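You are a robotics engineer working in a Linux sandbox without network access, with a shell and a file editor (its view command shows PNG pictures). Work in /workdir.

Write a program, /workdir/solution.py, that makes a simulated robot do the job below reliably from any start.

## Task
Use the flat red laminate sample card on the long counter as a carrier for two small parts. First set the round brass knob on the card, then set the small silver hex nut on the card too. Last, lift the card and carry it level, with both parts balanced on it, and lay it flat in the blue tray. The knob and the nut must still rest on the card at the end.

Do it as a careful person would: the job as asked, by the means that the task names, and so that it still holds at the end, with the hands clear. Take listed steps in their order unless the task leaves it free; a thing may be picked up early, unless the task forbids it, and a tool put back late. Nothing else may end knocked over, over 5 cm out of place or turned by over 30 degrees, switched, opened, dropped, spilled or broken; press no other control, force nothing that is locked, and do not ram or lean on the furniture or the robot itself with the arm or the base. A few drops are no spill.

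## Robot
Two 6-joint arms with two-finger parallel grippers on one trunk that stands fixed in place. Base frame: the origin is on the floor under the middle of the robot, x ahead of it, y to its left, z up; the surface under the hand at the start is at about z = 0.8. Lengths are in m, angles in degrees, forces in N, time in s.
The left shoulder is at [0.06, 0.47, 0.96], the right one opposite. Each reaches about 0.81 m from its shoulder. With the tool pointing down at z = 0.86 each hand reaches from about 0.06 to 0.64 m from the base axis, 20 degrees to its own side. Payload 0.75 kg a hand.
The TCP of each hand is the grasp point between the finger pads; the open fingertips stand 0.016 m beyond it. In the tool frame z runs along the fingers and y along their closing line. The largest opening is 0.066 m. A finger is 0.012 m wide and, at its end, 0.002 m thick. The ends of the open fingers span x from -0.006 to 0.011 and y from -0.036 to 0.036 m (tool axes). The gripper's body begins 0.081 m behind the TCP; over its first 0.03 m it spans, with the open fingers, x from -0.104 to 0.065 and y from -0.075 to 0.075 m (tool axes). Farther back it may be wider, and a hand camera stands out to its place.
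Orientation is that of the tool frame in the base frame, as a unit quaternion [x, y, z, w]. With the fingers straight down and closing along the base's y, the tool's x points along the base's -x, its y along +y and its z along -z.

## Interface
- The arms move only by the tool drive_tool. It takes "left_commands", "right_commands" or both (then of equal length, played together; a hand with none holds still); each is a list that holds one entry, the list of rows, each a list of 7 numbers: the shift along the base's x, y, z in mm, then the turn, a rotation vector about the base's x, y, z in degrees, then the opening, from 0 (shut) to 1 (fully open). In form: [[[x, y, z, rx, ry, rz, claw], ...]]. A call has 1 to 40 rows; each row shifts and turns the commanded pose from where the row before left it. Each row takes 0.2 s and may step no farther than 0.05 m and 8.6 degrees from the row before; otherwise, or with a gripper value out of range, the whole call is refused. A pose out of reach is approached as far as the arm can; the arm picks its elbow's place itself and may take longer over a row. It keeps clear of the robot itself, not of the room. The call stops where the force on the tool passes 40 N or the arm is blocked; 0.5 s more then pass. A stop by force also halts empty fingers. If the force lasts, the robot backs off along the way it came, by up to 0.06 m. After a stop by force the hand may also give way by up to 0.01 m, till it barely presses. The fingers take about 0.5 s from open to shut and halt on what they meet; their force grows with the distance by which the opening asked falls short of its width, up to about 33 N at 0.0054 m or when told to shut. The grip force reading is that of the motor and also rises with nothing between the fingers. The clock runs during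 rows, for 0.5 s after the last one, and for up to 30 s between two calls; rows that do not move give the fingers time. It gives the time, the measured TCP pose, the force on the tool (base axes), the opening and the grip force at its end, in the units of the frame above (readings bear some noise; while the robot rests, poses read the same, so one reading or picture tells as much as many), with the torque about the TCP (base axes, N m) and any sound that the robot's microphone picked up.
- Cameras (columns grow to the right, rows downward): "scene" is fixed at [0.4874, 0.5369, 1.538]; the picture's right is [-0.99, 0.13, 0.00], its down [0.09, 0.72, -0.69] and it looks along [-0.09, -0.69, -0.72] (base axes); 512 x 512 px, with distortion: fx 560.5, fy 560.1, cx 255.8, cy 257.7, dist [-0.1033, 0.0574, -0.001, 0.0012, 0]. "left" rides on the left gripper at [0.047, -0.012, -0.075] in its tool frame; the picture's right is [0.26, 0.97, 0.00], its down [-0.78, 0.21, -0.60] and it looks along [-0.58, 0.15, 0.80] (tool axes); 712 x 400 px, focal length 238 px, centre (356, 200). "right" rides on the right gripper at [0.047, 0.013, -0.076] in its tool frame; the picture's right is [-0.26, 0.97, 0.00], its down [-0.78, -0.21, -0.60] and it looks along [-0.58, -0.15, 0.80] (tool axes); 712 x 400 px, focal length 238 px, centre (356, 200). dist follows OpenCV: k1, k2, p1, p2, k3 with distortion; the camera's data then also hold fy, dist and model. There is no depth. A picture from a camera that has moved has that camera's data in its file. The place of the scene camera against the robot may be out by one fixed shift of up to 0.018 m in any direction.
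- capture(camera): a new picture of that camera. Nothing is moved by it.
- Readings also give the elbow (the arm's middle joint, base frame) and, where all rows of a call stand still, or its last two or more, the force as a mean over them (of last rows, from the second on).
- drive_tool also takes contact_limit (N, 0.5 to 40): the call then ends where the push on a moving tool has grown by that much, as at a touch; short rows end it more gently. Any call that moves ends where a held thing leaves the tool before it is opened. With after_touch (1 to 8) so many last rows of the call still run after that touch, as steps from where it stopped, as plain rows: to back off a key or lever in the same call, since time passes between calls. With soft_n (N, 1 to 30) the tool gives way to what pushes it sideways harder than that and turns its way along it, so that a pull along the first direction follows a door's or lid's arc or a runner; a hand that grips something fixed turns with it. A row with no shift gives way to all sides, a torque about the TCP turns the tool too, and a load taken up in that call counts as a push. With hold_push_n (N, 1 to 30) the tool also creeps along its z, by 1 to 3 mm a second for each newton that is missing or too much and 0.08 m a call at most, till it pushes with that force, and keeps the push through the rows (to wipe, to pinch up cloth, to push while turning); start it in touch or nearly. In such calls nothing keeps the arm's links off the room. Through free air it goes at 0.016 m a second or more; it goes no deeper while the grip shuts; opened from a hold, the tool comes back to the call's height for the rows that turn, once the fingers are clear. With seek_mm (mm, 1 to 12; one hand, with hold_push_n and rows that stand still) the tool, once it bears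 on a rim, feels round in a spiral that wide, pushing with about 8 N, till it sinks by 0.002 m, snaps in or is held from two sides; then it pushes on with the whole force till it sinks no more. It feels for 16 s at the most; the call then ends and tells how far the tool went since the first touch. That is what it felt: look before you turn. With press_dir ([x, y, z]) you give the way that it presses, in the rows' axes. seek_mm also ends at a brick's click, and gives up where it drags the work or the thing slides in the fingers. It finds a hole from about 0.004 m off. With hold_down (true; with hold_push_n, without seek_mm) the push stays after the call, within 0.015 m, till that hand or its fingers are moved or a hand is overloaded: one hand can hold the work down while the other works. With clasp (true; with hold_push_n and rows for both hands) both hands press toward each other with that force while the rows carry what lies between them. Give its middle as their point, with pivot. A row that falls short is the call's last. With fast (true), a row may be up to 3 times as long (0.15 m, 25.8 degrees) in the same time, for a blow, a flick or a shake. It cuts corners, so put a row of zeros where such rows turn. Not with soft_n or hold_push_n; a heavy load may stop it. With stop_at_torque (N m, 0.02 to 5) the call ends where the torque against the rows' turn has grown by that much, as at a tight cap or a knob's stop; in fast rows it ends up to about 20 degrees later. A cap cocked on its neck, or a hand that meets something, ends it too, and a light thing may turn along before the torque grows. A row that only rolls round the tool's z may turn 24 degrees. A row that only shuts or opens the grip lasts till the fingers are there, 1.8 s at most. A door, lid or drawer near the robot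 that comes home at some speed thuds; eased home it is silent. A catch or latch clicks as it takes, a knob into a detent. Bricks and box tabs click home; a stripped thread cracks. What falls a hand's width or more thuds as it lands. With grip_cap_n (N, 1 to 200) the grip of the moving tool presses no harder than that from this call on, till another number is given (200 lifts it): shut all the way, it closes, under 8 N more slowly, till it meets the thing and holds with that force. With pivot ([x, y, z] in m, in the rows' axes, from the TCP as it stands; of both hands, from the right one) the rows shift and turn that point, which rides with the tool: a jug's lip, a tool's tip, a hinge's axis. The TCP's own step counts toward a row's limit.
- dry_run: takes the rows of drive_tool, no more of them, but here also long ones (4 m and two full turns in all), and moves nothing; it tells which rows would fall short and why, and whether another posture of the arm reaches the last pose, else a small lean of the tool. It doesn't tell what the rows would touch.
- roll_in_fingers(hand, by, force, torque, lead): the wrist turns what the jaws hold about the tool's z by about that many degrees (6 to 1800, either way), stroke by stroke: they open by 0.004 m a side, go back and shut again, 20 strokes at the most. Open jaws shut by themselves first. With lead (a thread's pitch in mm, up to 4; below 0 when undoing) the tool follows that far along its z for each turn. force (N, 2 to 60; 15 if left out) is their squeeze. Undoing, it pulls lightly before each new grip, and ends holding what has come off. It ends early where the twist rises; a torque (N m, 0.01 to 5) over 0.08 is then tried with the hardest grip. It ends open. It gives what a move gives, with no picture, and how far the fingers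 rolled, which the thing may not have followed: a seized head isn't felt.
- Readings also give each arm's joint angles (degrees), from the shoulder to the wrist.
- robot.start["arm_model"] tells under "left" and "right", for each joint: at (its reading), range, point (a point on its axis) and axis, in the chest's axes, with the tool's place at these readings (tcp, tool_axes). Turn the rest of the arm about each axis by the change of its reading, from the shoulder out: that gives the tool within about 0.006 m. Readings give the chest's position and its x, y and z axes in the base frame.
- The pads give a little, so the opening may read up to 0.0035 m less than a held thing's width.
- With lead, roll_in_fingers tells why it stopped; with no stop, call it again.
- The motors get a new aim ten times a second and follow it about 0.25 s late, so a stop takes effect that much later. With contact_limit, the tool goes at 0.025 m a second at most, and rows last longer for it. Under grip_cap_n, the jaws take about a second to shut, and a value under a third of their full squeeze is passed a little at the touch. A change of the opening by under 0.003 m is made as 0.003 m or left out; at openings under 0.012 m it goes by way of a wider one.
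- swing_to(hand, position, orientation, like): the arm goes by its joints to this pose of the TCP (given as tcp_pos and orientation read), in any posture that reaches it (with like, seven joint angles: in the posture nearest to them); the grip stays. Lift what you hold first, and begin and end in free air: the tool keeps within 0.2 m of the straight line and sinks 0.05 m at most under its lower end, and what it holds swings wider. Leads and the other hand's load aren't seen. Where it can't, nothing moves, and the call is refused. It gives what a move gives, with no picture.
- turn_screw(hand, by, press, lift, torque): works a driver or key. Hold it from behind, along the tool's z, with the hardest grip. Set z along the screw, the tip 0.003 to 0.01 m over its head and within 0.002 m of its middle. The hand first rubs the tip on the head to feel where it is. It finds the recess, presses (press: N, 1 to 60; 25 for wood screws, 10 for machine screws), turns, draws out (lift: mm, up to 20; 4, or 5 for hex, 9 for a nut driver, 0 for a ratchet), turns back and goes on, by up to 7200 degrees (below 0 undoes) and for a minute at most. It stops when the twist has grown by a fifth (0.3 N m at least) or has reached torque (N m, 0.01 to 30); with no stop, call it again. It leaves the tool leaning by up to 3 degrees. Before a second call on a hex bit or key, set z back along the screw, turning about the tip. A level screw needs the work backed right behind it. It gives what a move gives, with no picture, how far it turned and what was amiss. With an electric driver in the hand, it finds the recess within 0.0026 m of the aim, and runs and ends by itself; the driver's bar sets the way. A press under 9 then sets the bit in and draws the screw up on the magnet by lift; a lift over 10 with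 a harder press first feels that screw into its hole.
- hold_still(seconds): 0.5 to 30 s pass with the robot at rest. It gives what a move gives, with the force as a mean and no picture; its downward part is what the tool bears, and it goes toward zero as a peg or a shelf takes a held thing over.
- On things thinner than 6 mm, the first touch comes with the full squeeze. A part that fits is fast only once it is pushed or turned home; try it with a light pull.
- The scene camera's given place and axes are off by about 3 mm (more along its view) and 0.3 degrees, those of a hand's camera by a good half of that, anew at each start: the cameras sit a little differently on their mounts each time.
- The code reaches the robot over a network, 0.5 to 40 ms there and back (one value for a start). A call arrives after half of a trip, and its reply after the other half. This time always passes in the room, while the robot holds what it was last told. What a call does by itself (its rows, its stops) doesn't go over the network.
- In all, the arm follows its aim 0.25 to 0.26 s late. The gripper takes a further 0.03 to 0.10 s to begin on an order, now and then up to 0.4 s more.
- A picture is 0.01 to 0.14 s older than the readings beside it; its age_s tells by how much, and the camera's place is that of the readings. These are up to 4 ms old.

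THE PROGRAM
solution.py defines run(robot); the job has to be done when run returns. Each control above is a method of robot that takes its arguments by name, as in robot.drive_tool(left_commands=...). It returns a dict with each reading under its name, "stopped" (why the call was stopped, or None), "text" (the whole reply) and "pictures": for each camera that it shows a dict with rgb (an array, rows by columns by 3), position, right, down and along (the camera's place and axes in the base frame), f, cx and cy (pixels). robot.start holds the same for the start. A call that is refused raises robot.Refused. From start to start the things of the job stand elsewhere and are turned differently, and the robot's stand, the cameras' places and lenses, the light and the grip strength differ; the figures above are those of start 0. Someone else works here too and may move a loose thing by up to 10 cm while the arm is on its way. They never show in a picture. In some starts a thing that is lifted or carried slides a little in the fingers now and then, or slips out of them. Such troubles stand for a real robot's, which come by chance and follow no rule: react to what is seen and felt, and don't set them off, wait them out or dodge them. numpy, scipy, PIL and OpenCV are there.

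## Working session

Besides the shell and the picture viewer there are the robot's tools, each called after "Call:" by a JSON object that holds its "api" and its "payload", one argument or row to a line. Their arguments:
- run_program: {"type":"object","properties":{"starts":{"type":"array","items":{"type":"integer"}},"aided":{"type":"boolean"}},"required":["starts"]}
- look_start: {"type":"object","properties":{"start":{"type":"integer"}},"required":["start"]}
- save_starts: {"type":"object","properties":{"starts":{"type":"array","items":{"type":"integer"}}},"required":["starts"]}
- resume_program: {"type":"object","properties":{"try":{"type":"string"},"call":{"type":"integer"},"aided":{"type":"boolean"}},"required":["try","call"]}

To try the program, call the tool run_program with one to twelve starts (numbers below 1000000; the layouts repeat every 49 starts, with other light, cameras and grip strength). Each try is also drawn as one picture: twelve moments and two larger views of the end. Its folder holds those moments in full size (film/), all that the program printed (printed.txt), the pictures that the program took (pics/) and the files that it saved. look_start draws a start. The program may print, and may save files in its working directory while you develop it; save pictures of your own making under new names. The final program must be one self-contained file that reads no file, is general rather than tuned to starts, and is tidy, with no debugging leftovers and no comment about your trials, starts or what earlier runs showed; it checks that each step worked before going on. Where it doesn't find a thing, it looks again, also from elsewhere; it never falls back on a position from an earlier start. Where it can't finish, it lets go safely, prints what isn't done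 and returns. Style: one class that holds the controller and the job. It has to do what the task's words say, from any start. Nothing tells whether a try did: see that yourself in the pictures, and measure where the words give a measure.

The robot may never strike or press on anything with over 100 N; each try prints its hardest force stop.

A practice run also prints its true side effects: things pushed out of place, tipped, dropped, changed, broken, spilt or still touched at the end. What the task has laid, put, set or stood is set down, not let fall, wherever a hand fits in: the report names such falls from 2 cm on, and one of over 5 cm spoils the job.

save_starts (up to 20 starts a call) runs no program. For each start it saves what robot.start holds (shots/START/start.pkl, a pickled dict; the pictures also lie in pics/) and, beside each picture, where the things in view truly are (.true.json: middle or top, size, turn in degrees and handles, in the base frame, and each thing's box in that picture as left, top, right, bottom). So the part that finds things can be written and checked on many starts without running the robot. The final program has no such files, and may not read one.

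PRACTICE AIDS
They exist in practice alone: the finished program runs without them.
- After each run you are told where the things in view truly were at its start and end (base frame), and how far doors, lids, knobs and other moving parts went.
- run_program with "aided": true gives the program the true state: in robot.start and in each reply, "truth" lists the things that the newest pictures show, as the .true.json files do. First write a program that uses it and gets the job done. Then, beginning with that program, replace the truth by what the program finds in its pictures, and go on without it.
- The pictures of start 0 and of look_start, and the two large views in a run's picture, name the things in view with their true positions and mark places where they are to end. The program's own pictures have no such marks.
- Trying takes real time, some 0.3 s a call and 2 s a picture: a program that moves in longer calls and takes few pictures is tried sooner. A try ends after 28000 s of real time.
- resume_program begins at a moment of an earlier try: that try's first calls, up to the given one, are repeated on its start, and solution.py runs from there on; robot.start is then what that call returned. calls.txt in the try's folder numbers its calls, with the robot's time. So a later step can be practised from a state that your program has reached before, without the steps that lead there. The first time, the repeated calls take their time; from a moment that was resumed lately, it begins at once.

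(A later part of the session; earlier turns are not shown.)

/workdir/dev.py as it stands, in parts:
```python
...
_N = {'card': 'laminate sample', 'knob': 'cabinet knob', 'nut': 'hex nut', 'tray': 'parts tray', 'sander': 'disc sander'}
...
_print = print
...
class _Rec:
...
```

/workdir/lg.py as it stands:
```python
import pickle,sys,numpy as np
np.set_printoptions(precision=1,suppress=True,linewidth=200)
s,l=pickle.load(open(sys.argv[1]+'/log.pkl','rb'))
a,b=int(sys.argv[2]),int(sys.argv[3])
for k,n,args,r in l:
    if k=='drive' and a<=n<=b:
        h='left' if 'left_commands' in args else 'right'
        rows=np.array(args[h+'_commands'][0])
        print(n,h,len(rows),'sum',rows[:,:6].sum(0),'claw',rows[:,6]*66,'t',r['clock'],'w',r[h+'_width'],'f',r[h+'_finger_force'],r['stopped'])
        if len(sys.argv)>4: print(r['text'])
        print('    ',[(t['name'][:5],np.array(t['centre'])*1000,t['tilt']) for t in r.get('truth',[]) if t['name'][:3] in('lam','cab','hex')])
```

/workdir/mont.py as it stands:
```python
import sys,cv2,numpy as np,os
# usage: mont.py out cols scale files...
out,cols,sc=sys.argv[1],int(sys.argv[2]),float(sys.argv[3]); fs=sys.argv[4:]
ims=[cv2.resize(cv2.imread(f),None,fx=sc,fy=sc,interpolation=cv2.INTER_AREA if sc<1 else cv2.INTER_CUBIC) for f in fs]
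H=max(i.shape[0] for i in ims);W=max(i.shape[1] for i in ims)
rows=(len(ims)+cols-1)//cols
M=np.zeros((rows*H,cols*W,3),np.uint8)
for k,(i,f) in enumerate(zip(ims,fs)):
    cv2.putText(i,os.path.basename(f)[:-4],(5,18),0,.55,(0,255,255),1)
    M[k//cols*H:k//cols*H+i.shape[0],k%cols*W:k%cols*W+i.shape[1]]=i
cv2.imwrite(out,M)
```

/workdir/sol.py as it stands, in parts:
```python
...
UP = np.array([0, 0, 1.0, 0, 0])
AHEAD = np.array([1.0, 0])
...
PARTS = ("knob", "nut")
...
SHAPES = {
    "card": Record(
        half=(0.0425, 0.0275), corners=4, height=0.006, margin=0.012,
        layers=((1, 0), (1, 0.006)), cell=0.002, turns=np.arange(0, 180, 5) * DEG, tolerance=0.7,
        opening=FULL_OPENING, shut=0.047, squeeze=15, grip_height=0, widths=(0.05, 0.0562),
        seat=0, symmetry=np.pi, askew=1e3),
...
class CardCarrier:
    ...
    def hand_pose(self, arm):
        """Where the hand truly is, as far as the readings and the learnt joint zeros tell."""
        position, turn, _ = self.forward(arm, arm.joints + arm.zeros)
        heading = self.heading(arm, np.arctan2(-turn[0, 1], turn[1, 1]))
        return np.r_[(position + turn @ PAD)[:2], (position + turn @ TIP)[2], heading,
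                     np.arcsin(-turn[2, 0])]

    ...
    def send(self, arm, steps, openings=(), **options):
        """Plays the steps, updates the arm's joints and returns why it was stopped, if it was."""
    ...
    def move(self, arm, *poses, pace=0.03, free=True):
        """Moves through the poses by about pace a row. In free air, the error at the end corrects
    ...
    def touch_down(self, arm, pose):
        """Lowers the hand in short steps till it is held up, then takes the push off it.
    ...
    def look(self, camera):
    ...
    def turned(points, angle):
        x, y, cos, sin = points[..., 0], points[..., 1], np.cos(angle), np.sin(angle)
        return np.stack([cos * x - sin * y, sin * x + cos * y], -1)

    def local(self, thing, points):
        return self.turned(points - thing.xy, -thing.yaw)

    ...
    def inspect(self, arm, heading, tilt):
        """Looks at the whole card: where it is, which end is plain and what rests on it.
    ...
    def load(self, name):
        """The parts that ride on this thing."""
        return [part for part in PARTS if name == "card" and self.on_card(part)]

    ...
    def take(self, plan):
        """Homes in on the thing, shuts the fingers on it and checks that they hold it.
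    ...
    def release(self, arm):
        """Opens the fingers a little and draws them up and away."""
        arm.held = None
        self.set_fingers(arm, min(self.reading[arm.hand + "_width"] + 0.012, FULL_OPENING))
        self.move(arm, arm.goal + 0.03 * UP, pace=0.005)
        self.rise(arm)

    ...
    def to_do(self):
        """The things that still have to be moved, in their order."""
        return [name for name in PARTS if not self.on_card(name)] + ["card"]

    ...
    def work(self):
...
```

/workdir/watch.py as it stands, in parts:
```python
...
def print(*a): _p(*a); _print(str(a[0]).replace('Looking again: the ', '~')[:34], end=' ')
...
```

```bash
cd /workdir; cp sol.py sol_v7.py; python nutgrip.py 'runs/023*' | paste - -; for s in 124 125 131 135; do echo == $s; grep -B3 -A1 -E "^Looking again.*slipped" runs/023_start$s/trace.txt | cut -c1-190; done
```

```text
023_132 r t15 d[   0   0  1] y  0>  0 tilt  0 w14.6 f30 Fz0	023_125 r t20 d[   2   2  1] y 14> -2 tilt  0 w14.7 f26 Fz0
023_126 l t20 d[  -1  -2  1] y  1>  1 tilt  0 w14.6 f26 Fz-0	023_130 r t20 d[   0   1  1] y -4> -3 tilt  0 w14.9 f22 Fz1
023_131 r t25 d[  -1  -1  1] y  2>  2 tilt  0 w14.6 f27 Fz0	023_134 r t25 d[   0   1  2] y -0>  1 tilt  0 w14.7 f30 Fz-1
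023_128 r t30 d[   0   0  1] y -1> -2 tilt  0 w14.7 f25 Fz1	023_129 r t30 d[   1   2  1] y  1>  2 tilt  0 w14.6 f30 Fz1
023_135 l t30 d[   1   2  1] y -1> -0 tilt  0 w14.8 f29 Fz0	023_125 l t40 d[   0   0  1] y -1> -0 tilt  0 w14.7 f26 Fz0
023_127 l t40 d[  -0   1  1] y -0>  2 tilt  0 w14.7 f30 Fz-0	023_133 l t40 d[  -0   3  1] y  0>  1 tilt  0 w14.8 f20 Fz-0
023_124 r t45 d[  -0   1  1] y  3>  3 tilt  0 w14.6 f30 Fz-1	023_124 l t45 d[  -3  -1  1] y 14>  2 tilt  1 w14.6 f30 Fz-1
== 124
  74 see r nut ok=True [623.5   3.5] y18 b0.800 s1.20 err[11.5 -2.5] z[ 0.2 -0.3 -0.1 -2.7 -0.5  0.1]
  GRIP w14.6 f30.1 card[375.  -9. 803.]y3t0 knob[392.  -8. 819.]y156t0 nut[611.   7. 804.]y-73t0
  76 t100 r go [620.2   0.9 810. ][44.5 45. ] e[ 2.1  1.1 10. ][-0.3  1. ] F[16.8 13.  -7.5] w15.6 nut[612.   6. 821.]y-74t0
Looking again: the nut slipped out of the fingers.
  78 t104 r go [620.2   0.9 840. ][44.5 45. ] e[0.5 1.3 6.4][0.1 0.4] F[ 1.2  0.5 -7.9] w27.2 
--
  147 t202 r go [394.   -9.9 810. ][ 1.3 15. ] e[-0.6  0.2 -1.4][ 0.4 -0.2] F[-0.8  0.1 -8.4] w54.1 card[376.  -8. 810.]y4t0
   STOP 148 stopped in row 6 (right hand): the held thing left the tool; the commanded pose is now the
  148 t204 r go [ 400.3 -204.5  854. ][60. 15.] e[ -3.8 133.2   1.1][-40.3   0.1] F[-0.9 -1.6 -1.6] w46.9 card[379. -44. 803.]y15t0
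Looking again: the card slipped out of the fingers.
  150 t208 r go [396.5 -71.3 885.1][19.7 15.1] e[ 0.2 -1.2 -2.9][ 0.  -0.3] F[-0.3 -0.6 -8.1] w59.1 
== 125
  105 t146 r go [347.4  -7.6 810. ][-16.9   0. ] e[-0.6 -0.  -0.8][ 0.  -0.1] F[ 0.1 -0.8 -9.1] w54.1 card[346.  -7. 812.]y161t1
   STOP 106 stopped in row 15 (right hand): the held thing left the tool; the commanded pose is now th
  106 t150 r go [ 494.5 -236.3  854. ][15.  0.] e[-24.   39.1   2.2][-5.2  0.4] F[-0.3 -0.3 -0.8] w47.0 card[ 478. -173.  807.]y162t0
Looking again: the card slipped out of the fingers.
  108 t153 r go [ 470.5 -197.3  886.2][9.8 0.4] e[-1.8 -0.4 -2.9][-0.1 -0.3] F[-2.9 -0.5 -8.6] w58.9 
== 131
  27 t43 r go [572. -64. 810.][54.7 30. ] e[-0.2  0.7  3.2][-0.   0.3] F[ 2.4  1.8 -8.5] w54.1 card[571. -79. 815.]y-124t0
   STOP 28 stopped in row 5 (right hand): the held thing left the tool; the commanded pose is now the
  28 t45 r go [380. -60. 838.][90. 30.] e[121.3  -2.3 -13.5][-21.9   0.2] F[-8.3 -6.5 -0.6] w46.8 card[531. -78. 803.]y-117t0
Looking again: the card slipped out of the fingers.
  30 t49 r go [501.3 -62.3 854.5][68.1 30.2] e[-0.6 -0.3 -3.4][ 0.  -0.3] F[-2.1 -1.8 -9.6] w58.8 
--
  53 t78 r go [529.9 -64.  810. ][62.1 20. ] e[1.3 0.7 5.1][-0.3  0.5] F[15.7 11.4 -6.4] w54.2 card[532. -78. 817.]y-117t1
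   STOP 54 stopped in row 8 (right hand): the held thing left the tool; the commanded pose is now the
  54 t81 r go [380. -60. 810.][30. 20.] e[52.4 -0.6 42.3][11.3 -0.1] F[-5.5 -5.2 -1. ] w46.9 card[460. -74. 803.]y-132t0
Looking again: the card slipped out of the fingers.
  56 t84 r go [432.4 -60.6 882.3][41.3 19.9] e[-1.3 -0.7 -3.2][ 0.4 -0.5] F[-1.2 -1.7 -9. ] w58.9 
== 135
  137 t179 r go [380.1 -25.2 822. ][91.3  5. ] e[-0.3  0.1 -3.4][ 0.1 -0.3] F[ 0.  -0.5 -9.6] w54.4 card[376. -37. 820.]y90t1
   STOP 138 stopped in row 15 (right hand): the held thing left the tool; the commanded pose is now th
  138 t183 r go [ 423.4 -235.8  854. ][60.  5.] e[-0.3  0.4 -1.4][ 0.3 -0.1] F[-3.5 -1.9 -1. ] w47.4 card[ 416. -243.  807.]y57t0
Looking again: the card slipped out of the fingers.
  140 t187 r go [ 423.1 -235.4  882.6][60.3  4.9] e[-1.2 -0.2 -3.2][-0.1 -0.4] F[-0.6  0.5 -8.9] w59.6 
```

```bash
cd /workdir; python lg.py runs/023_start124 146 149 | cut -c1-250; python lg.py runs/023_start125 105 107 | cut -c1-250;  python lg.py runs/023_start135 137 139 | cut -c1-250; ls runs/023_start124/pics/*.png | xargs -n1 basename | tr '\n' ' '
```

```text
147 right 3 sum [ 2.9  2.4 23.8  1.2 -1.  -0.1] claw [47. 47. 47.] t 202.2 w 0.0541 f 16.1 None
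     [('cabin', array([393.,  -8., 826.]), 0), ('lamin', array([376.,  -8., 810.]), 0), ('hex n', array([349.,  -9., 817.]), 0)]
148 right 17 sum [   3.2 -197.4   30.    -0.4   -2.    58.4] claw [47. 47. 47. 47. 47. 47. 47. 47. 47. 47. 47. 47. 47. 47. 47. 47. 47.] t 204.3 w 0.0469 f 0.1 stopped in row 6 (right hand): the held thing left the tool; the commanded pose is now the 
     [('cabin', array([364., -49., 819.]), 114), ('lamin', array([379., -44., 803.]), 0), ('hex n', array([351., -74., 814.]), 90)]
149 right 4 sum [0. 0. 0. 0. 0. 0.] claw [58.9 58.9 58.9 58.9] t 205.8 w 0.0591 f 0.0 None
     [('cabin', array([364., -49., 819.]), 114), ('lamin', array([379., -44., 803.]), 0), ('hex n', array([351., -74., 814.]), 90)]
105 right 3 sum [ 0.1  2.5 24.3  1.3 -0.3 -0. ] claw [47. 47. 47.] t 145.7 w 0.0541 f 13.6 None
     [('cabin', array([332.,  -3., 828.]), 1), ('lamin', array([346.,  -7., 812.]), 1), ('hex n', array([372., -16., 818.]), 1)]
106 right 18 sum [ 147.  -231.8   19.6   -2.2   -1.    31.9] claw [47. 47. 47. 47. 47. 47. 47. 47. 47. 47. 47. 47. 47. 47. 47. 47. 47. 47.] t 149.6 w 0.047 f 0.0 stopped in row 15 (right hand): the held thing left the tool; the commanded pose is now 
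     [('cabin', array([ 535., -207.,  817.]), 0), ('lamin', array([ 478., -173.,  807.]), 0), ('hex n', array([ 569., -179.,  807.]), 0)]
107 right 4 sum [0. 0. 0. 0. 0. 0.] claw [59. 59. 59. 59.] t 151.1 w 0.0589 f 0.1 None
     [('cabin', array([ 535., -207.,  817.]), 0), ('lamin', array([ 478., -173.,  807.]), 0), ('hex n', array([ 569., -179.,  807.]), 0)]
137 right 4 sum [-0.4  0.  35.7  0.5 -0.4 -0.4] claw [47. 47. 47. 47.] t 179.1 w 0.0544 f 12.4 None
     [('cabin', array([379., -20., 836.]), 1), ('lamin', array([376., -37., 820.]), 1), ('hex n', array([376., -61., 827.]), 1)]
138 right 15 sum [  41.6 -217.1   19.    -0.2    0.6  -31.2] claw [47. 47. 47. 47. 47. 47. 47. 47. 47. 47. 47. 47. 47. 47. 47.] t 183.1 w 0.0474 f 0.0 stopped in row 15 (right hand): the held thing left the tool; the commanded pose is now the measure
     [('cabin', array([ 422., -232.,  823.]), 0), ('lamin', array([ 416., -243.,  807.]), 0), ('hex n', array([ 410., -267.,  813.]), 0)]
139 right 4 sum [0. 0. 0. 0. 0. 0.] claw [59.4 59.4 59.4 59.4] t 184.6 w 0.0596 f 0.1 None
     [('cabin', array([ 422., -232.,  823.]), 0), ('lamin', array([ 416., -243.,  807.]), 0), ('hex n', array([ 410., -267.,  813.]), 0)]
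000_left.png 000_right.png 000_scene.png 004_scene.png 007_right.png 009_scene.png 011_left.png 016_left.png 022_left.png 025_left.png 039_left.png 044_left.png 046_left.png 066_right.png 072_right.png 074_right.png 077_right.png 079_right.png 089_right.png 098_scene.png 103_right.png 111_left.png 117_left.png 119_left.png 130_left.png 135_left.png 137_left.png 153_right.png 156_scene.png 159_right.png 161_right.png 171_right.png 173_scene.png 181_scene.png 183_left.png 185_left.png 188_left.png 191_right.png 194_right.png 196_right.png 198_scene.png 200_left.png 202_left.png 204_left.png 208_right.png 210_right.png 212_right.png 215_scene.png 217_left.png 219_left.png 221_left.png 225_right.png 227_right.png 229_right.png 232_scene.png 234_left.png 236_left.png 238_left.png 242_right.png 244_right.png 246_right.png 248_scene.png 250_left.png 252_left.png 254_left.png 258_right.png 260_right.png 262_right.png 
```

```bash
cd /workdir; python lg.py runs/023_start124 75 78 | cut -c1-250; python - <<'EOF'
import pickle,glob,numpy as np
# every hold whose force or width readings changed noticeably without the thing being gone
for f in sorted(glob.glob('/workdir/runs/0[12]*/log.pkl')):
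    if '/017' in f: continue
    s,l=pickle.load(open(f,'rb')); cur=None
    for k,n,a,r in l:
        if k!='drive': continue
        h='left' if 'left_commands' in a else 'right'; c=a[h+'_commands'][0][-1][6]*66
        w,F=r[h+'_width']*1000,r[h+'_finger_force']
        if c==0 or abs(c-46)<.01 or abs(c-47)<.01:
            if cur is None: cur=(w,F)
            elif cur[0]>8 and (abs(w-cur[0])>0.55 or F<0.6*cur[1]) and abs(w-cur[0])<4: print(f[14:-8],n,'grip w%.1f f%.0f'%cur,'now w%.1f f%.1f'%(w,F),(r['stopped'] or '')[:50])
        else: cur=None
EOF
```

```text
75 right 10 sum [0. 0. 0. 0. 0. 0.] claw [34. 30. 26. 22. 18. 14.  0.  0.  0.  0.] t 99.0 w 0.0146 f 30.1 None
     [('cabin', array([392.,  -8., 819.]), 0), ('lamin', array([375.,  -9., 803.]), 0), ('hex n', array([611.,   7., 804.]), 0)]
76 right 3 sum [ 0.5  1.4 30.7  0.6 -0.7 -0. ] claw [0. 0. 0.] t 100.2 w 0.0156 f 0.3 None
     [('cabin', array([392.,  -8., 819.]), 0), ('lamin', array([375.,  -9., 803.]), 0), ('hex n', array([612.,   6., 821.]), 0)]
77 right 4 sum [0. 0. 0. 0. 0. 0.] claw [27.6 27.6 27.6 27.6] t 101.7 w 0.0272 f 0.0 None
     [('cabin', array([392.,  -8., 819.]), 0), ('lamin', array([375.,  -9., 803.]), 0), ('hex n', array([612.,   6., 803.]), 0)]
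78 right 9 sum [-1.9 -1.  30.1  0.   0.   0.2] claw [27.6 27.6 27.6 27.6 27.6 27.6 27.6 27.6 27.6] t 104.0 w 0.0272 f 0.1 None
     [('cabin', array([392.,  -8., 819.]), 0), ('lamin', array([375.,  -9., 803.]), 0), ('hex n', array([612.,   6., 803.]), 0)]
012_start0 29 grip w17.9 f0 now w14.3 f33.1 
012_start0 30 grip w17.9 f0 now w14.3 f33.0 
012_start0 31 grip w17.9 f0 now w14.3 f32.9 
012_start0 32 grip w17.9 f0 now w14.3 f32.9 
012_start0 33 grip w17.9 f0 now w14.3 f33.0 
012_start0 34 grip w17.9 f0 now w14.3 f32.5 
012_start0 36 grip w17.9 f0 now w14.3 f33.1 
012_start0 38 grip w17.9 f0 now w14.3 f33.2 
012_start0 39 grip w17.9 f0 now w14.3 f33.4 
012_start0 40 grip w17.9 f0 now w14.3 f33.5 
012_start0 41 grip w17.9 f0 now w14.3 f33.4 
012_start0 42 grip w17.9 f0 now w14.3 f33.1 
012_start0 43 grip w17.9 f0 now w14.3 f32.6 
012_start0 44 grip w17.9 f0 now w14.3 f33.0 
012_start0 45 grip w17.9 f0 now w14.1 f32.8 
012_start0 46 grip w17.9 f0 now w14.1 f33.3 
012_start0 47 grip w17.9 f0 now w14.1 f33.1 
012_start10 78 grip w16.7 f31 now w14.4 f31.6 
012_start10 79 grip w16.7 f31 now w14.4 f31.2 
012_start10 81 grip w16.7 f31 now w14.4 f31.3 
012_start10 82 grip w16.7 f31 now w14.4 f31.4 
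012_start10 83 grip w16.7 f31 now w14.4 f31.7 
012_start10 84 grip w16.7 f31 now w14.4 f31.5 
012_start10 85 grip w16.7 f31 now w14.4 f31.0 
012_start10 86 grip w16.7 f31 now w14.2 f31.1 
012_start10 87 grip w16.7 f31 now w14.2 f31.4 
012_start19 124 grip w53.8 f32 now w55.0 f0.0 
013_start19 73 grip w17.0 f30 now w16.3 f27.8 
013_start19 75 grip w17.0 f30 now w16.3 f28.1 
013_start19 76 grip w17.0 f30 now w16.3 f28.0 
013_start19 77 grip w17.0 f30 now w16.3 f27.6 
013_start19 78 grip w17.0 f30 now w16.3 f28.1 
013_start19 79 grip w17.0 f30 now w16.2 f27.7 
013_start19 80 grip w17.0 f30 now w16.2 f27.5 
013_start19 81 grip w17.0 f30 now w14.7 f29.5 
013_start19 82 grip w17.0 f30 now w14.7 f29.8 
013_start19 83 grip w17.0 f30 now w14.7 f30.0 
014_start19 70 grip w17.0 f33 now w14.7 f31.0 
014_start19 72 grip w17.0 f33 now w14.7 f31.2 
014_start19 74 grip w17.0 f33 now w14.7 f31.5 
014_start19 76 grip w17.0 f33 now w14.7 f31.2 
014_start19 77 grip w17.0 f33 now w14.7 f30.3 
014_start19 78 grip w17.0 f33 now w14.7 f30.9 
014_start19 79 grip w17.0 f33 now w14.7 f30.6 
014_start19 80 grip w17.0 f33 now w14.7 f30.8 
014_start19 81 grip w17.0 f33 now w14.7 f30.9 
014_start19 82 grip w17.0 f33 now w14.7 f30.4 
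014_start19 83 grip w17.0 f33 now w14.6 f31.0 
014_start19 84 grip w17.0 f33 now w14.6 f30.4 
014_start54 70 grip w17.1 f23 now w16.4 f23.4 
014_start54 72 grip w17.1 f23 now w16.4 f22.8 
014_start54 73 grip w17.1 f23 now w16.4 f23.1 
014_start54 74 grip w17.1 f23 now w16.4 f23.5 
014_start54 75 grip w17.1 f23 now w16.4 f23.5 
014_start54 76 grip w17.1 f23 now w16.4 f23.2 
014_start54 77 grip w17.1 f23 now w15.0 f21.0 
014_start54 78 grip w17.1 f23 now w15.0 f20.3 
014_start54 79 grip w17.1 f23 now w15.0 f21.4 
014_start89 101 grip w16.9 f21 now w15.0 f19.0 
014_start89 102 grip w16.9 f21 now w15.0 f19.2 
014_start89 103 grip w16.9 f21 now w15.0 f18.8 
014_start89 104 grip w16.9 f21 now w15.0 f19.0 
014_start89 105 grip w16.9 f21 now w15.0 f18.9 
014_start89 106 grip w16.9 f21 now w15.0 f18.5 
014_start89 107 grip w16.9 f21 now w15.0 f19.0 
016_start19 84 grip w16.8 f33 now w14.6 f33.7 
016_start19 86 grip w16.8 f33 now w14.6 f33.4 
016_start19 87 grip w16.8 f33 now w14.6 f32.8 
016_start19 88 grip w16.8 f33 now w14.6 f34.0 
016_start19 89 grip w16.8 f33 now w14.6 f32.9 
016_start19 90 grip w16.8 f33 now w14.6 f32.9 
016_start19 91 grip w16.8 f33 now w14.6 f32.8 
016_start19 92 grip w16.8 f33 now w14.6 f33.1 
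016_start19 93 grip w16.8 f33 now w14.6 f32.4 
016_start19 94 grip w16.8 f33 now w14.6 f32.5 
016_start48 104 grip w15.4 f33 now w14.6 f32.2 
016_start48 105 grip w15.4 f33 now w14.6 f31.6 
016_start48 185 grip w15.1 f33 now w14.4 f32.2 
016_start48 186 grip w15.1 f33 now w14.4 f32.0 
016_start59 35 grip w14.9 f28 now w14.1 f25.9 
016_start59 37 grip w14.9 f28 now w14.1 f25.9 
016_start59 38 grip w14.9 f28 now w14.1 f26.3 
016_start59 39 grip w14.9 f28 now w14.1 f26.2 
016_start59 40 grip w14.9 f28 now w14.1 f25.6 
016_start59 41 grip w14.9 f28 now w14.1 f25.6 
016_start59 42 grip w14.9 f28 now w14.1 f26.3 
016_start59 43 grip w14.9 f28 now w14.1 f26.9 
016_start59 44 grip w14.9 f28 now w14.1 f25.8 
016_start59 45 grip w14.9 f28 now w14.1 f25.6 
016_start59 46 grip w14.9 f28 now w14.0 f26.2 
018_start19 34 grip w14.7 f29 now w14.1 f27.8 
018_start19 36 grip w14.7 f29 now w14.1 f26.9 
018_start19 37 grip w14.7 f29 now w14.1 f27.5 
018_start19 38 grip w14.7 f29 now w14.1 f27.5 
018_start19 39 grip w14.7 f29 now w14.1 f27.6 
018_start19 40 grip w14.7 f29 now w14.1 f28.1 
018_start19 41 grip w14.7 f29 now w14.1 f27.5 
018_start19 42 grip w14.7 f29 now w14.1 f27.4 
018_start19 43 grip w14.7 f29 now w14.1 f27.6 
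018_start19 44 grip w14.7 f29 now w14.1 f26.9 
018_start38 60 grip w14.6 f30 now w16.3 f0.0 
019_start19 95 grip w16.8 f33 now w16.0 f33.0 
019_start19 96 grip w16.8 f33 now w14.6 f30.8 
019_start19 97 grip w16.8 f33 now w14.6 f30.9 
019_start19 98 grip w16.8 f33 now w14.6 f31.1 
019_start59 82 grip w16.9 f28 now w16.3 f26.7 
019_start59 83 grip w16.9 f28 now w16.3 f26.3 
019_start59 84 grip w16.9 f28 now w16.3 f26.3 
022_start110 73 grip w16.7 f33 now w14.8 f30.0 
022_start110 75 grip w16.7 f33 now w14.8 f29.7 
022_start110 76 grip w16.7 f33 now w14.8 f29.9 
022_start110 77 grip w16.7 f33 now w14.8 f29.8 
022_start110 78 grip w16.7 f33 now w14.8 f29.8 
022_start110 79 grip w16.7 f33 now w14.8 f30.0 
022_start110 80 grip w16.7 f33 now w14.8 f30.4 
022_start110 81 grip w16.7 f33 now w14.8 f29.9 
022_start110 82 grip w16.7 f33 now w14.8 f30.0 
023_start124 76 grip w14.6 f30 now w15.6 f0.3 
023_start125 183 grip w14.7 f26 now w14.1 f24.2 
023_start125 185 grip w14.7 f26 now w14.1 f24.6 
023_start125 186 grip w14.7 f26 now w14.1 f24.5 
023_start125 187 grip w14.7 f26 now w14.1 f24.2 
023_start125 188 grip w14.7 f26 now w14.1 f23.9 
023_start125 189 grip w14.7 f26 now w14.1 f24.9 
023_start125 190 grip w14.7 f26 now w14.1 f24.6 
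023_start125 191 grip w14.7 f26 now w14.1 f24.3 
023_start125 192 grip w14.7 f26 now w14.1 f24.6 
023_start125 193 grip w14.7 f26 now w14.1 f24.1 
023_start125 194 grip w14.7 f26 now w14.1 f24.0 
023_start134 43 grip w15.4 f33 now w14.7 f32.0 
023_start134 44 grip w15.4 f33 now w14.7 f32.6 
023_start134 45 grip w15.4 f33 now w14.7 f32.5 
023_start135 70 grip w15.2 f33 now w14.1 f31.4 
023_start135 71 grip w15.2 f33 now w14.1 f31.1 
023_start135 72 grip w15.2 f33 now w14.1 f31.5 
023_start135 73 grip w15.2 f33 now w14.1 f31.2 
023_start135 74 grip w15.2 f33 now w14.1 f31.3 
023_start135 75 grip w15.2 f33 now w14.1 f31.0 
023_start135 76 grip w15.2 f33 now w14.1 f30.9 
```

```bash
cd /workdir; cat > falls.py <<'EOF'
import pickle,sys,glob,numpy as np
N={'c':'laminate sample','k':'cabinet knob','n':'hex nut'}
for d in sorted(sum([glob.glob(a) for a in sys.argv[1:]],[])):
    try: s,l=pickle.load(open(d+'/log.pkl','rb'))
    except Exception: continue
    T={};held=None;mv=None
    for k,n,a,r in l:
        if k=='move': mv=r; continue
        old=dict(T)
        for t in r.get('truth') or []: T[t['name']]=t
        if k!='drive': continue
        h='left' if 'left_commands' in a else 'right'; c=a[h+'_commands'][0][-1][6]*66; w=r[h+'_width']*1000
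        if (abs(c-46)<.01 or abs(c-47)<.01) and w>50: held=dict(T); tilt=np.degrees(mv['pose'][4]); hd=mv['pose'][3]; f=r[h+'_finger_force']; continue
        if held and w<50:
            def loc(S,key):
                y=np.radians(S[N['c']]['yaw']); v=(np.array(S[N[key]]['centre'])-S[N['c']]['centre'])*1000
                return np.array([np.cos(y)*v[0]+np.sin(y)*v[1],-np.sin(y)*v[0]+np.cos(y)*v[1]])
            if np.abs(loc(held,'k')).max()<35:
                sg=np.sign(loc(held,'n')[0]); y=np.radians(held[N['c']]['yaw']); toward=sg*np.cos(hd-y)
                mvd=np.linalg.norm(np.subtract(T[N['c']]['centre'],held[N['c']]['centre'])[:2])*1000
                print('%-8s f%2.0f tilt%3.0f moved%4.0f'%(d[5:].replace('start',''),f,tilt*np.sign(toward),mvd),*['%s (%3.0f,%3.0f) d(%3.0f,%3.0f) t%3d'%(key,*(sg*loc(held,key)),*(sg*(loc(T,key)-loc(held,key))),T[N[key]]['tilt']) for key in 'kn'],'card t',T[N['c']]['tilt'],'z',T[N['c']]['centre'][2],sep='  ')
        held=None
EOF
python falls.py 'runs/01[2-68-9]*' 'runs/02*'; cat drop.py devq.py | head -70
```

```text
class Drop(Dev):
    k = 0
    def deliver(s, plan):
        if plan.name != 'card' or plan.stage or len(s.load('card')) < 2: return super().deliver(plan)
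        arm = plan.arm; h = [6, 10, 6, 10, 14, 14, 18, 18][s.k]; s.k += 1
        s.move(arm, arm.goal + h / 1000 * UP, pace=0.008)
        s.move(arm, arm.goal.copy(), pace=0.008)
        T = s.robot.T; g = lambda k: np.array(T[_N[k]]['centre']) * 1000
        rel = lambda k: s.turned((g(k) - g('card'))[:2], -np.radians(T[_N['card']]['yaw']))
        s.look(arm.hand); z = g('card')[2] - 803; n0, k0 = rel('nut'), rel('knob'); t0 = T[_N['nut']]['tilt']
        d = np.array([0, -18. if s.k % 2 else 18., 0, 0, 0, 0])
        arm.opening = 0.046
        s.send(arm, [d, d, 0 * d, 0 * d], [0.046, 0.057, 0.057, 0.057]); arm.command = (arm.command[0] + 2 * d[:3] / 1000, arm.command[1]); arm.goal = s.hand_pose(arm)
        s.release(arm); s.look('scene'); s.look(arm.hand)
        _print(f"[h{z:.0f} n{np.linalg.norm(rel('nut')-n0):.0f}/{t0}>{T[_N['nut']]['tilt']} k{np.linalg.norm(rel('knob')-k0):.0f}/{T[_N['knob']]['tilt']}]", end='')
        if s.k == 8 or 20 < T[_N['nut']]['tilt'] < 160 or T[_N['knob']]['tilt'] > 20: raise KeyError
        raise RuntimeError('')
def print(*a): _p(*a)
def run(robot):
    r = _Rec(robot)
    try: Drop(r).work()
    except KeyError: pass
    open('trace.txt', 'w').write('\n'.join(_T) + '\n')


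# ======== development wrapper (never part of the final program) ========
import pickle, traceback
np.set_printoptions(precision=1, suppress=True, linewidth=220)
_N = {'card': 'laminate sample', 'knob': 'cabinet knob', 'nut': 'hex nut', 'tray': 'parts tray', 'sander': 'disc sander'}
_T = []
def _p(*a): _T.append(' '.join(map(str, a)))
_print = print
def print(*a): _p(*a); _print(*a)
class _Rec:
    def __init__(s, r): s.r = r; s.start = r.start; s.Refused = r.Refused; s.log = []; s.n = 0; s.T = {}; s.up(r.start)
    def up(s, r):
        for t in r.get('truth') or []: s.T[t['name']] = t
    def drive_tool(s, **k):
        r = s.r.drive_tool(**k); s.n += 1; s.up(r); s.log.append(('drive', s.n, k, r))
        if r['stopped']: print('   STOP', s.n, r['stopped'][:90])
        return r
    def capture(s, **k):
        r = s.r.capture(**k); s.n += 1; s.up(r); s.log.append(('cap', s.n, k, dict(r, T=dict(s.T)))); return r
class Dev(CardCarrier):
    def tr(s, names=('card', 'knob', 'nut')):
        return ' '.join(f"{k}{np.array(t['centre'])*1000}y{t['yaw']:.0f}t{t['tilt']}" for k in names for t in [s.robot.T.get(_N[k])] if t)
    def move(s, arm, *poses, pace=0.03, free=True):
        pose = poses[-1]
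        try: super().move(arm, *poses, pace=pace, free=free)
        finally:
            e = s.hand_pose(arm) - pose; r = s.reading
            s.robot.log.append(('move', s.robot.n, arm.hand, dict(pose=pose.copy(), err=e, free=free, held=arm.held, zeros=arm.zeros.copy(), trail=arm.trail.copy(), pace=pace)))
            _p(f"  {s.robot.n} t{r['clock']:.0f} {arm.hand[0]} {'go' if free else 'tc'} {pose[:3]*1000}{np.degrees(pose[3:])} e{e[:3]*1000}{np.degrees(e[3:])} F{np.array(r[arm.hand+'_ft_force'])} w{r[arm.hand+'_width']*1000:.1f}", s.tr([arm.held]) if arm.held else '')
    def search(s, view, name, *a):
        th = super().search(view, name, *a); t = s.robot.T.get(_N[name])
        c = t and np.array(t['centre'][:2]) + (name == 'sander') * np.array([.049, -.078])
        _p(f"  {s.robot.n} search {view.arm.hand[0] if view.arm else 's'} {name} {th.xy*1000} s{th.score:.2f}", f"err{(th.xy-c)*1000}" if t else '')
        return th
    def refine(s, view, th):
        ok = super().refine(view, th); t = s.robot.T.get(_N[th.name])
        _p(f"  {s.robot.n} see {view.arm.hand[0] if view.arm else 's'} {th.name} ok={ok} {th.xy*1000} y{np.degrees(th.yaw):.0f} b{th.base:.3f} s{th.score:.2f}", f"err{(th.xy-t['centre'][:2])*1000}" if t else '', f"z{np.degrees(view.arm.zeros)}" if view.arm else '')
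        return ok
    def transfer(s, name, stage=None):
        _p('TRANSFER', name, stage, s.tr()); super().transfer(name, stage); _p('  after', s.tr())
    def touch_down(s, arm, pose):
        h = super().touch_down(arm, pose); _p(f'  TOUCH {h*1000:.1f}', s.tr()); return h
    def take(s, plan):
        _p(f'TAKE {plan.name} {plan.arm.hand} cost {plan.cost:.1f}')
        try: return super().take(plan)Traceback (most recent call last):
  File "/workdir/falls.py", line 10, in <module>
    for t in r.get('truth') or []: T[t['name']]=t
             ^^^^^
AttributeError: 'NoneType' object has no attribute 'get'
```

```bash
cd /workdir; sed -i "s/        if k=='move': mv=r; continue/        if k=='move': mv=r; continue\n        if k not in('drive','cap'): continue/" falls.py; python falls.py 'runs/01[2-68-9]*' 'runs/02*'
```

```text
014_59   f28 tilt -0 moved  75  k (-19, -1) d( -3, -3) t  0  n ( 27, -2) d(-25, 14) t180  card t  0  z  0.803
014_87   f33 tilt-35 moved 110  k (-18,  0) d(  6, -1) t  0  n ( 26, -1) d( 14, -2) t  0  card t  0  z  0.803
016_37   f30 tilt-10 moved  45  k (-17,  1) d(  1, -0) t  0  n ( 27, 14) d(  0,  0) t  0  card t  0  z  0.803
016_37   f30 tilt -5 moved   2  k (-16,  1) d( -1,  1) t  0  n ( 27, 14) d( -1, -6) t  0  card t  0  z  0.803
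016_38   f27 tilt-35 moved  12  k (-16,  2) d(  0,  0) t  0  n ( 26, -1) d(  0,  2) t  0  card t  0  z  0.803
018_19   f12 tilt  0 moved  24  k (-17,  3) d(  0, -1) t  0  n ( 23,  1) d(  1,  0) t  0  card t  0  z  0.803
018_59   f11 tilt -0 moved  71  k (-18,  1) d( -2,  3) t  0  n ( 25, -0) d( -4,  8) t 90  card t  0  z  0.803
019_38   f33 tilt-35 moved 107  k (-17,  3) d(  5,  1) t  0  n ( 26, -1) d(  4, -3) t  0  card t  0  z  0.803
022_108  f12 tilt -0 moved  42  k (-18, -3) d( -1, -2) t  0  n ( 25,  2) d( -1, -3) t  0  card t  0  z  0.803
022_110  f12 tilt 15 moved  47  k (-19, -0) d( -0, -7) t  0  n ( 26, -0) d( 37,-10) t  0  card t  0  z  0.803
022_110  f16 tilt  5 moved  50  k (-19, -9) d( -0,  0) t  0  n ( 24, -2) d(  3,  1) t  0  card t  0  z  0.803
022_110  f13 tilt  0 moved   5  k (-19, -8) d( -4, -5) t  0  n ( 28, -0) d(  2, -2) t  0  card t  0  z  0.803
023_124  f16 tilt-15 moved  36  k (-17,  1) d( 33, -0) t114  n ( 27, -1) d(  8, 23) t 90  card t  0  z  0.803
023_125  f14 tilt  0 moved 212  k (-15, -1) d( 79,-14) t  0  n ( 28, -0) d( 61, 22) t  0  card t  0  z  0.807
023_135  f12 tilt -5 moved 210  k (-17,  3) d(  5, -4) t  0  n ( 24,  0) d( -1,  8) t  0  card t  0  z  0.807
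```

```bash
cd /workdir; cat > bal.py <<'EOF'


class Balance(Dev):
    """Lifts the loaded card a little with a light grip at several places, to see which end dips."""
    offset = None
    def grips(s, name):
        if s.offset is None or name != 'card': return super().grips(name)
        c = s.things['card']; sg = np.sign(s.local(c, s.things['nut'].xy)[0])
        return np.array([[*c.xy + s.turned(sg * s.offset * AHEAD, c.yaw), c.base, 0]])
    def holds(s, arm):
        return s.reading[arm.hand + '_width'] > 0.05 if arm.held == 'card' else super().holds(arm)
    def advance(s):
        if s.to_do() != ['card']: return super().advance()
        T = s.robot.T; g = lambda k: np.array(T[_N[k]]['centre']) * 1000
        for cap, off in [(3, -8), (3, -18), (3, 2), (3, -13), (3, -3), (1.5, -8), (1.5, -13), (1.5, -3), (1.5, 2), (1.5, -18)]:
            s.offset = off / 1000; SHAPES['card'].squeeze = cap
            plan = s.plan('card'); plan.take[4] = 0
            s.inspect(plan.arm, *plan.take[3:]); plan = s.take(s.plan('card', None, plan)); arm = plan.arm
            s.send(arm, np.zeros((8, 6))); pose = arm.goal.copy()
            card = s.things['card']; sg = np.sign(s.local(card, s.things['nut'].xy)[0])
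            at = sg * s.local(card, s.hand_pose(arm)[:2])[0] * 1000
            try: s.move(arm, pose + 0.008 * UP, pace=0.003); s.send(arm, np.zeros((5, 6)))
            except RuntimeError: pass
            s.look(arm.hand)
            rel = [sg * s.local(card, s.things[k].xy)[0] * 1000 for k in PARTS]
            _print(f"cap{cap} at{at:.0f} (k{rel[0]:.0f} n{rel[1]:.0f}) tilt{np.degrees(pose[4]):.0f} f{s.reading[arm.hand+'_finger_force']} dz card{g('card')[2]-803:.0f} knob{g('knob')[2]-819:.0f} nut{g('nut')[2]-809.5:.0f} t{T[_N['card']]['tilt']}")
            arm.held = None; s.touch_down(arm, pose); s.release(arm)
        return True
def run(robot):
    r = _Rec(robot)
    try: Balance(r).work()
    except Exception: _print(traceback.format_exc())
    pickle.dump((r.start, r.log), open('log.pkl', 'wb'))
    open('trace.txt', 'w').write('\n'.join(_T) + '\n')
EOF
cat sol.py dev.py bal.py > solution.py
```

```text
(no output)
```

Call:
{"api": "run_program", "payload": {
  "starts": [3,4,34],
  "aided": true
}}

```text
start 3: the program ran to its end; ended at 449 s after 382 calls; force stops 0; side effects: none; picture: runs/024_start3/film.png
truly, at the start (base frame, m): cabinet knob middle [0.344, 0.071, 0.813], turned 65.0 degrees; laminate sample middle [0.436, -0.139, 0.803], turned -152.0 degrees; hex nut middle [0.499, -0.016, 0.803], turned 100.0 degrees; parts tray middle [0.452, -0.408, 0.82], turned 128.0 degrees; disc sander switch middle [0.376, 0.33, 0.871], slid to -0.0 (shut 0.0, open 0.012); disc sander middle [0.373, 0.336, 0.856], turned -58.0 degrees
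truly, at the end (base frame, m): cabinet knob middle [0.426, -0.143, 0.819], turned 54.0 degrees; laminate sample middle [0.439, -0.134, 0.803], turned -154.0 degrees; hex nut middle [0.462, -0.124, 0.809], turned 73.0 degrees; parts tray middle [0.452, -0.408, 0.82], turned 128.0 degrees; disc sander switch middle [0.376, 0.33, 0.871], slid to -0.0 (shut 0.0, open 0.012); disc sander middle [0.373, 0.336, 0.856], turned -58.0 degrees
truly, parts that move: disc sander switch slides from 0 (shut) to 12 (open) mm: -0 at the start, -0 to -0 on the way, -0 at the end
T knob ; T nut ; cap3 at-9 (k-16 n26) tilt0 f4.8 dz card6 knob6 nut6 t1
cap3 at-17 (k-16 n26) tilt0 f3.1 dz card7 knob7 nut8 t1
cap3 at2 (k-16 n26) tilt0 f4.7 dz card8 knob8 nut8 t0
cap3 at-13 (k-16 n26) tilt0 f5.0 dz card6 knob6 nut6 t1
cap3 at-1 (k-16 n25) tilt0 f5.4 dz card7 knob7 nut8 t0
cap1.5 at-7 (k-16 n25) tilt0 f2.3 dz card7 knob7 nut6 t1
cap1.5 at-12 (k-16 n25) tilt0 f3.1 dz card6 knob6 nut6 t1
cap1.5 at-3 (k-16 n25) tilt0 f2.9 dz card6 knob6 nut6 t0
cap1.5 at3 (k-16 n25) tilt0 f3.1 dz card8 knob8 nut8 t0
cap1.5 at-18 (k-16 n25) tilt0 f2.7 dz card6 knob6 nut6 t1
Done: the card lies in the tray with the knob and the nut on it.

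start 4: the program ran to its end; ended at 697 s after 518 calls; force stops 0; side effects: none; picture: runs/024_start4/film.png
truly, at the start (base frame, m): cabinet knob middle [0.316, 0.08, 0.813], turned 88.0 degrees; laminate sample middle [0.305, -0.011, 0.803], turned 35.0 degrees; hex nut middle [0.481, 0.005, 0.803], turned -132.0 degrees; parts tray middle [0.529, -0.315, 0.82], turned -86.0 degrees; disc sander switch middle [0.376, 0.38, 0.871], slid to -0.0 (shut 0.0, open 0.012); disc sander middle [0.373, 0.386, 0.856], turned -58.0 degrees; masonry bit middle [0.67, 0.049, 0.805], turned -82.0 degrees
truly, at the end (base frame, m): cabinet knob middle [0.286, 0.008, 0.819], turned 93.0 degrees; laminate sample middle [0.293, 0.007, 0.803], turned 36.0 degrees; hex nut middle [0.272, -0.012, 0.809], turned -144.0 degrees; parts tray middle [0.529, -0.315, 0.82], turned -86.0 degrees; disc sander switch middle [0.376, 0.38, 0.871], slid to -0.0 (shut 0.0, open 0.012); disc sander middle [0.373, 0.386, 0.856], turned -58.0 degrees
truly, parts that move: disc sander switch slides from 0 (shut) to 12 (open) mm: -0 at the start, -0 to -0 on the way, -0 at the end
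T knob ; T nut ; cap3 at-9 (k-16 n26) tilt0 f2.0 dz card6 knob6 nut6 t1
cap3 at-20 (k-16 n26) tilt0 f5.7 dz card6 knob6 nut6 t0
cap3 at1 (k-16 n27) tilt0 f4.0 dz card6 knob6 nut6 t0
cap3 at-14 (k-16 n26) tilt0 f3.1 dz card9 knob9 nut8 t0
cap3 at-4 (k-16 n26) tilt0 f5.4 dz card7 knob7 nut8 t1
cap1.5 at-7 (k-16 n26) tilt0 f3.1 dz card8 knob8 nut8 t0
cap1.5 at-12 (k-16 n27) tilt0 f3.5 dz card7 knob7 nut6 t0
   STOP 332 stopped in row 2 (right hand): the held thing left the tool; the commanded pose is now the
Looking again: the card does not bear what it should.
cap3 at-9 (k5 n28) tilt0 f4.7 dz card8 knob8 nut8 t1
Looking again: the card does not bear what it should.
Looking again: the card does not bear what it should.
Looking again: the card does not bear what it should.
Looking again: the card does not bear what it should.
Looking again: the card does not bear what it should.
Not done: the loaded card is not seen lying in the tray.

start 34: the program ran to its end; ended at 476 s after 395 calls; force stops 0; side effects: none; picture: runs/024_start34/film.png
truly, at the start (base frame, m): cabinet knob middle [0.4, 0.031, 0.813], turned -116.0 degrees; laminate sample middle [0.35, -0.068, 0.803], turned 158.0 degrees; hex nut middle [0.511, -0.089, 0.803], turned 93.0 degrees; parts tray middle [0.407, -0.36, 0.82], turned 100.0 degrees; disc sander switch middle [0.376, 0.38, 0.871], slid to -0.0 (shut 0.0, open 0.012); disc sander middle [0.373, 0.386, 0.856], turned -58.0 degrees
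truly, at the end (base frame, m): cabinet knob middle [0.342, -0.057, 0.819], turned -113.0 degrees; laminate sample middle [0.356, -0.058, 0.803], turned 158.0 degrees; hex nut middle [0.379, -0.066, 0.809], turned 59.0 degrees; parts tray middle [0.407, -0.36, 0.82], turned 100.0 degrees; disc sander switch middle [0.376, 0.38, 0.871], slid to -0.0 (shut 0.0, open 0.012); disc sander middle [0.373, 0.386, 0.856], turned -58.0 degrees
truly, parts that move: disc sander switch slides from 0 (shut) to 12 (open) mm: -0 at the start, -0 to -0 on the way, -0 at the end
T knob ; T nut ; cap3 at-9 (k-13 n25) tilt0 f3.2 dz card9 knob9 nut8 t0
cap3 at-18 (k-13 n25) tilt0 f5.2 dz card9 knob9 nut10 t0
cap3 at1 (k-13 n25) tilt0 f5.5 dz card7 knob7 nut8 t0
cap3 at-13 (k-13 n24) tilt0 f2.7 dz card8 knob8 nut8 t0
cap3 at-3 (k-13 n24) tilt0 f3.1 dz card9 knob9 nut10 t1
cap1.5 at-7 (k-13 n24) tilt0 f3.2 dz card8 knob8 nut8 t0
cap1.5 at-12 (k-13 n24) tilt0 f3.2 dz card8 knob8 nut8 t0
cap1.5 at-3 (k-12 n24) tilt0 f2.6 dz card8 knob8 nut8 t0
cap1.5 at1 (k-13 n24) tilt0 f1.8 dz card7 knob7 nut8 t1
cap1.5 at-18 (k-12 n24) tilt0 f2.1 dz card9 knob9 nut8 t0
Done: the card lies in the tray with the knob and the nut on it.
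```

```bash
cd /workdir; awk '/STOP 332/{p=1} p' runs/024_start4/trace.txt | grep -E "search|see|Looking" | grep -v tray | cut -c1-130 | head -60; ls runs/024_start4/pics/*.png | xargs -n1 basename | tail -42 | tr '\n' ' '
```

```text
  345 search r card [292.   4.] s1.14 err[-3. -0.]
  345 see r card ok=True [290.1   4.1] y34 b0.800 s1.14 err[-4.9  0.1] z[ 0.3 -0.   0.2 -2.1  2.1  3.4]
  345 search r knob [283.1   4.6] s1.63 err[-4.9 -0.4]
  345 see r knob ok=True [282.8   4.5] y0 b0.806 s1.63 err[-5.2 -0.5] z[ 0.3  0.   0.2 -2.1  2.1  3.4]
  345 search r nut [309.1  73.1] s0.35 err[35.1 88.1]
  349 search r card [290.3   4.3] s1.02 err[-4.7  0.3]
  349 see r card ok=True [289.2   7. ] y33 b0.800 s1.02 err[-5.8  3. ] z[ 0.3 -0.   0.1 -1.7  1.7  3.5]
  349 search r knob [282.2   9. ] s1.54 err[-5.8  4. ]
  349 see r knob ok=True [281.7   9.1] y2 b0.806 s1.54 err[-6.3  4.1] z[ 0.3 -0.1  0.1 -1.7  1.7  3.5]
  349 search r nut [266.2 -11. ] s0.69 err[-7.8  4. ]
  353 search r card [289.4   7.3] s1.13 err[-5.6  3.3]
  353 see r card ok=True [287.    8.8] y33 b0.800 s1.13 err[-8.   4.8] z[ 0.3 -0.1  0.1 -1.3  1.5  3.8]
  353 search r knob [280.    9.3] s1.63 err[-8.   4.3]
  353 see r knob ok=True [280.5  10.1] y-8 b0.806 s1.63 err[-7.5  5.1] z[ 0.3 -0.1  0.2 -1.2  1.4  3.7]
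  353 search r nut [316.   14.8] s0.27 err[42.  29.8]
  357 search r card [287.3   9. ] s1.05 err[-7.7  5. ]
  357 see r card ok=True [285.5  10. ] y32 b0.800 s1.05 err[-9.5  6. ] z[ 0.3  0.   0.2 -0.8  1.4  3.9]
  357 search r knob [278.5  12. ] s1.56 err[-9.5  7. ]
  357 see r knob ok=True [278.4  12.4] y-0 b0.806 s1.56 err[-9.6  7.4] z[ 0.3 -0.   0.2 -0.7  1.4  3.9]
  357 search r nut [262.5  -8. ] s0.78 err[-11.5   7. ]
Looking again: the card does not bear what it should.
  360 search s card [292.   6.] s1.17 err[-3.  2.]
  360 see s card ok=True [291.4   3.9] y35 b0.800 s1.17 err[-3.6 -0.1] 
  360 search s knob [286.   17.5] s1.29 err[-2.  12.5]
  360 search s nut [270.  -9.] s0.89 err[-4.  6.]
  364 search l card [291.7   2.2] s1.12 err[-3.3 -1.8]
  364 see l card ok=True [296.8   3.9] y37 b0.800 s1.12 err[ 1.8 -0.1] z[ 0.1  0.  -0.2 -1.8 -0.1 -0.1]
  364 search l knob [289.8   4.4] s1.58 err[ 1.8 -0.6]
  364 see l knob ok=True [290.6   3.7] y-2 b0.806 s1.58 err[ 2.6 -1.3] z[ 0.1  0.1 -0.2 -1.8 -0.3 -0.1]
  364 search l nut [275.8 -16.1] s0.92 err[ 1.8 -1.1]
  364 see l nut ok=True [276.  -15.2] y6 b0.806 s0.92 err[ 2.  -0.2] z[ 0.2  0.1 -0.2 -2.  -0.1 -0.1]
  369 search r card [285.1  10.2] s1.02 err[-9.9  6.2]
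  369 see r card ok=True [283.9  11.4] y33 b0.800 s1.02 err[-11.1   7.4] z[ 0.2 -0.   0.2 -0.5  1.4  3.8]
  369 search r knob [276.9  11.9] s1.52 err[-11.1   6.9]
  369 see r knob ok=True [276.9  12.1] y1 b0.806 s1.52 err[-11.1   7.1] z[ 0.2  0.1  0.2 -0.5  1.4  3.8]
  369 search r nut [313.9  17.4] s0.16 err[39.9 32.4]
  373 search r card [284.1   9.6] s1.02 err[-10.9   5.6]
  373 see r card ok=True [284.   11.1] y33 b0.800 s1.02 err[-11.    7.1] z[ 0.2  0.   0.2 -0.5  1.4  3.8]
  373 search r knob [277.   13.1] s1.55 err[-11.    8.1]
  373 see r knob ok=True [276.9  13.3] y1 b0.806 s1.55 err[-11.1   8.3] z[ 0.2  0.   0.2 -0.4  1.3  3.8]
  373 search r nut [261.   -6.9] s0.64 err[-13.    8.1]
  377 search r card [282.3  11.3] s1.10 err[-12.7   7.3]
  377 see r card ok=True [282.7  10.4] y33 b0.800 s1.10 err[-12.3   6.4] z[ 0.2 -0.1  0.  -0.3  1.7  3.6]
  377 search r knob [275.7  10.9] s1.62 err[-12.3   5.9]
  377 see r knob ok=True [276.6  11.5] y-4 b0.806 s1.62 err[-11.4   6.5] z[ 0.2 -0.1  0.1 -0.3  1.6  3.6]
  377 search r nut [311.7  15.4] s-0.02 err[37.7 30.4]
  381 search r card [282.9  12.7] s1.07 err[-12.1   8.7]
  381 see r card ok=True [281.9  10.4] y32 b0.800 s1.07 err[-13.1   6.4] z[ 0.2  0.   0.1 -0.1  1.7  3.7]
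  381 search r knob [274.9  12.4] s1.57 err[-13.1   7.4]
  381 see r knob ok=True [275.   12.6] y2 b0.806 s1.57 err[-13.    7.6] z[ 0.2  0.   0.1 -0.1  1.7  3.7]
  381 search r nut [259.9  -7.6] s0.81 err[-14.1   7.4]
  381 see r nut ok=True [259.9  -7.5] y2 b0.806 s0.81 err[-14.1   7.5] z[ 0.2  0.   0.1 -0.1  1.7  3.7]
  385 search r card [284.2   8.6] s1.14 err[-10.8   4.6]
  385 see r card ok=True [286.9   6.6] y33 b0.800 s1.14 err[-8.1  2.6] z[ 0.3 -0.1  0.1 -1.1  1.9  4.1]
  394 search r card [289.2   6.9] s1.09 err[-5.8  2.9]
  394 see r card ok=True [290.1   3.5] y32 b0.800 s1.09 err[-4.9 -0.5] z[ 0.4 -0.1  0.1 -2.   2.2  4.4]
  412 search r card [286.3   7.7] s1.09 err[-6.7  0.7]
  412 see r card ok=True [284.7   8.7] y33 b0.800 s1.09 err[-8.3  1.7] z[ 0.3 -0.   0.2 -1.7  2.1  4.3]
  412 search r knob [277.7   9.2] s1.60 err[-8.3  1.2]
  412 see r knob ok=True [277.8   9. ] y0 b0.806 s1.60 err[-8.2  1. ] z[ 0.3  0.   0.2 -1.7  2.1  4.3]
372_right.png 387_right.png 391_right.png 396_right.png 400_right.png 403_scene.png 407_left.png 412_right.png 416_right.png 421_right.png 425_right.png 429_right.png 438_right.png 444_right.png 457_right.png 461_right.png 466_right.png 470_right.png 473_scene.png 476_left.png 481_right.png 485_right.png 489_right.png 494_right.png 497_scene.png 500_left.png 505_right.png 509_right.png 513_right.png 518_right.png 521_scene.png 524_left.png 529_right.png 533_right.png 537_right.png 541_right.png 545_scene.png 548_left.png 553_right.png 557_right.png 561_right.png 565_right.png 
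```

```bash
cd /workdir; P=runs/024_start4/pics; python mont.py m.png 2 0.85 $P/412_right.png $P/416_right.png $P/421_right.png $P/425_right.png $P/407_left.png $P/403_scene.png
```

```text
(no output)
```

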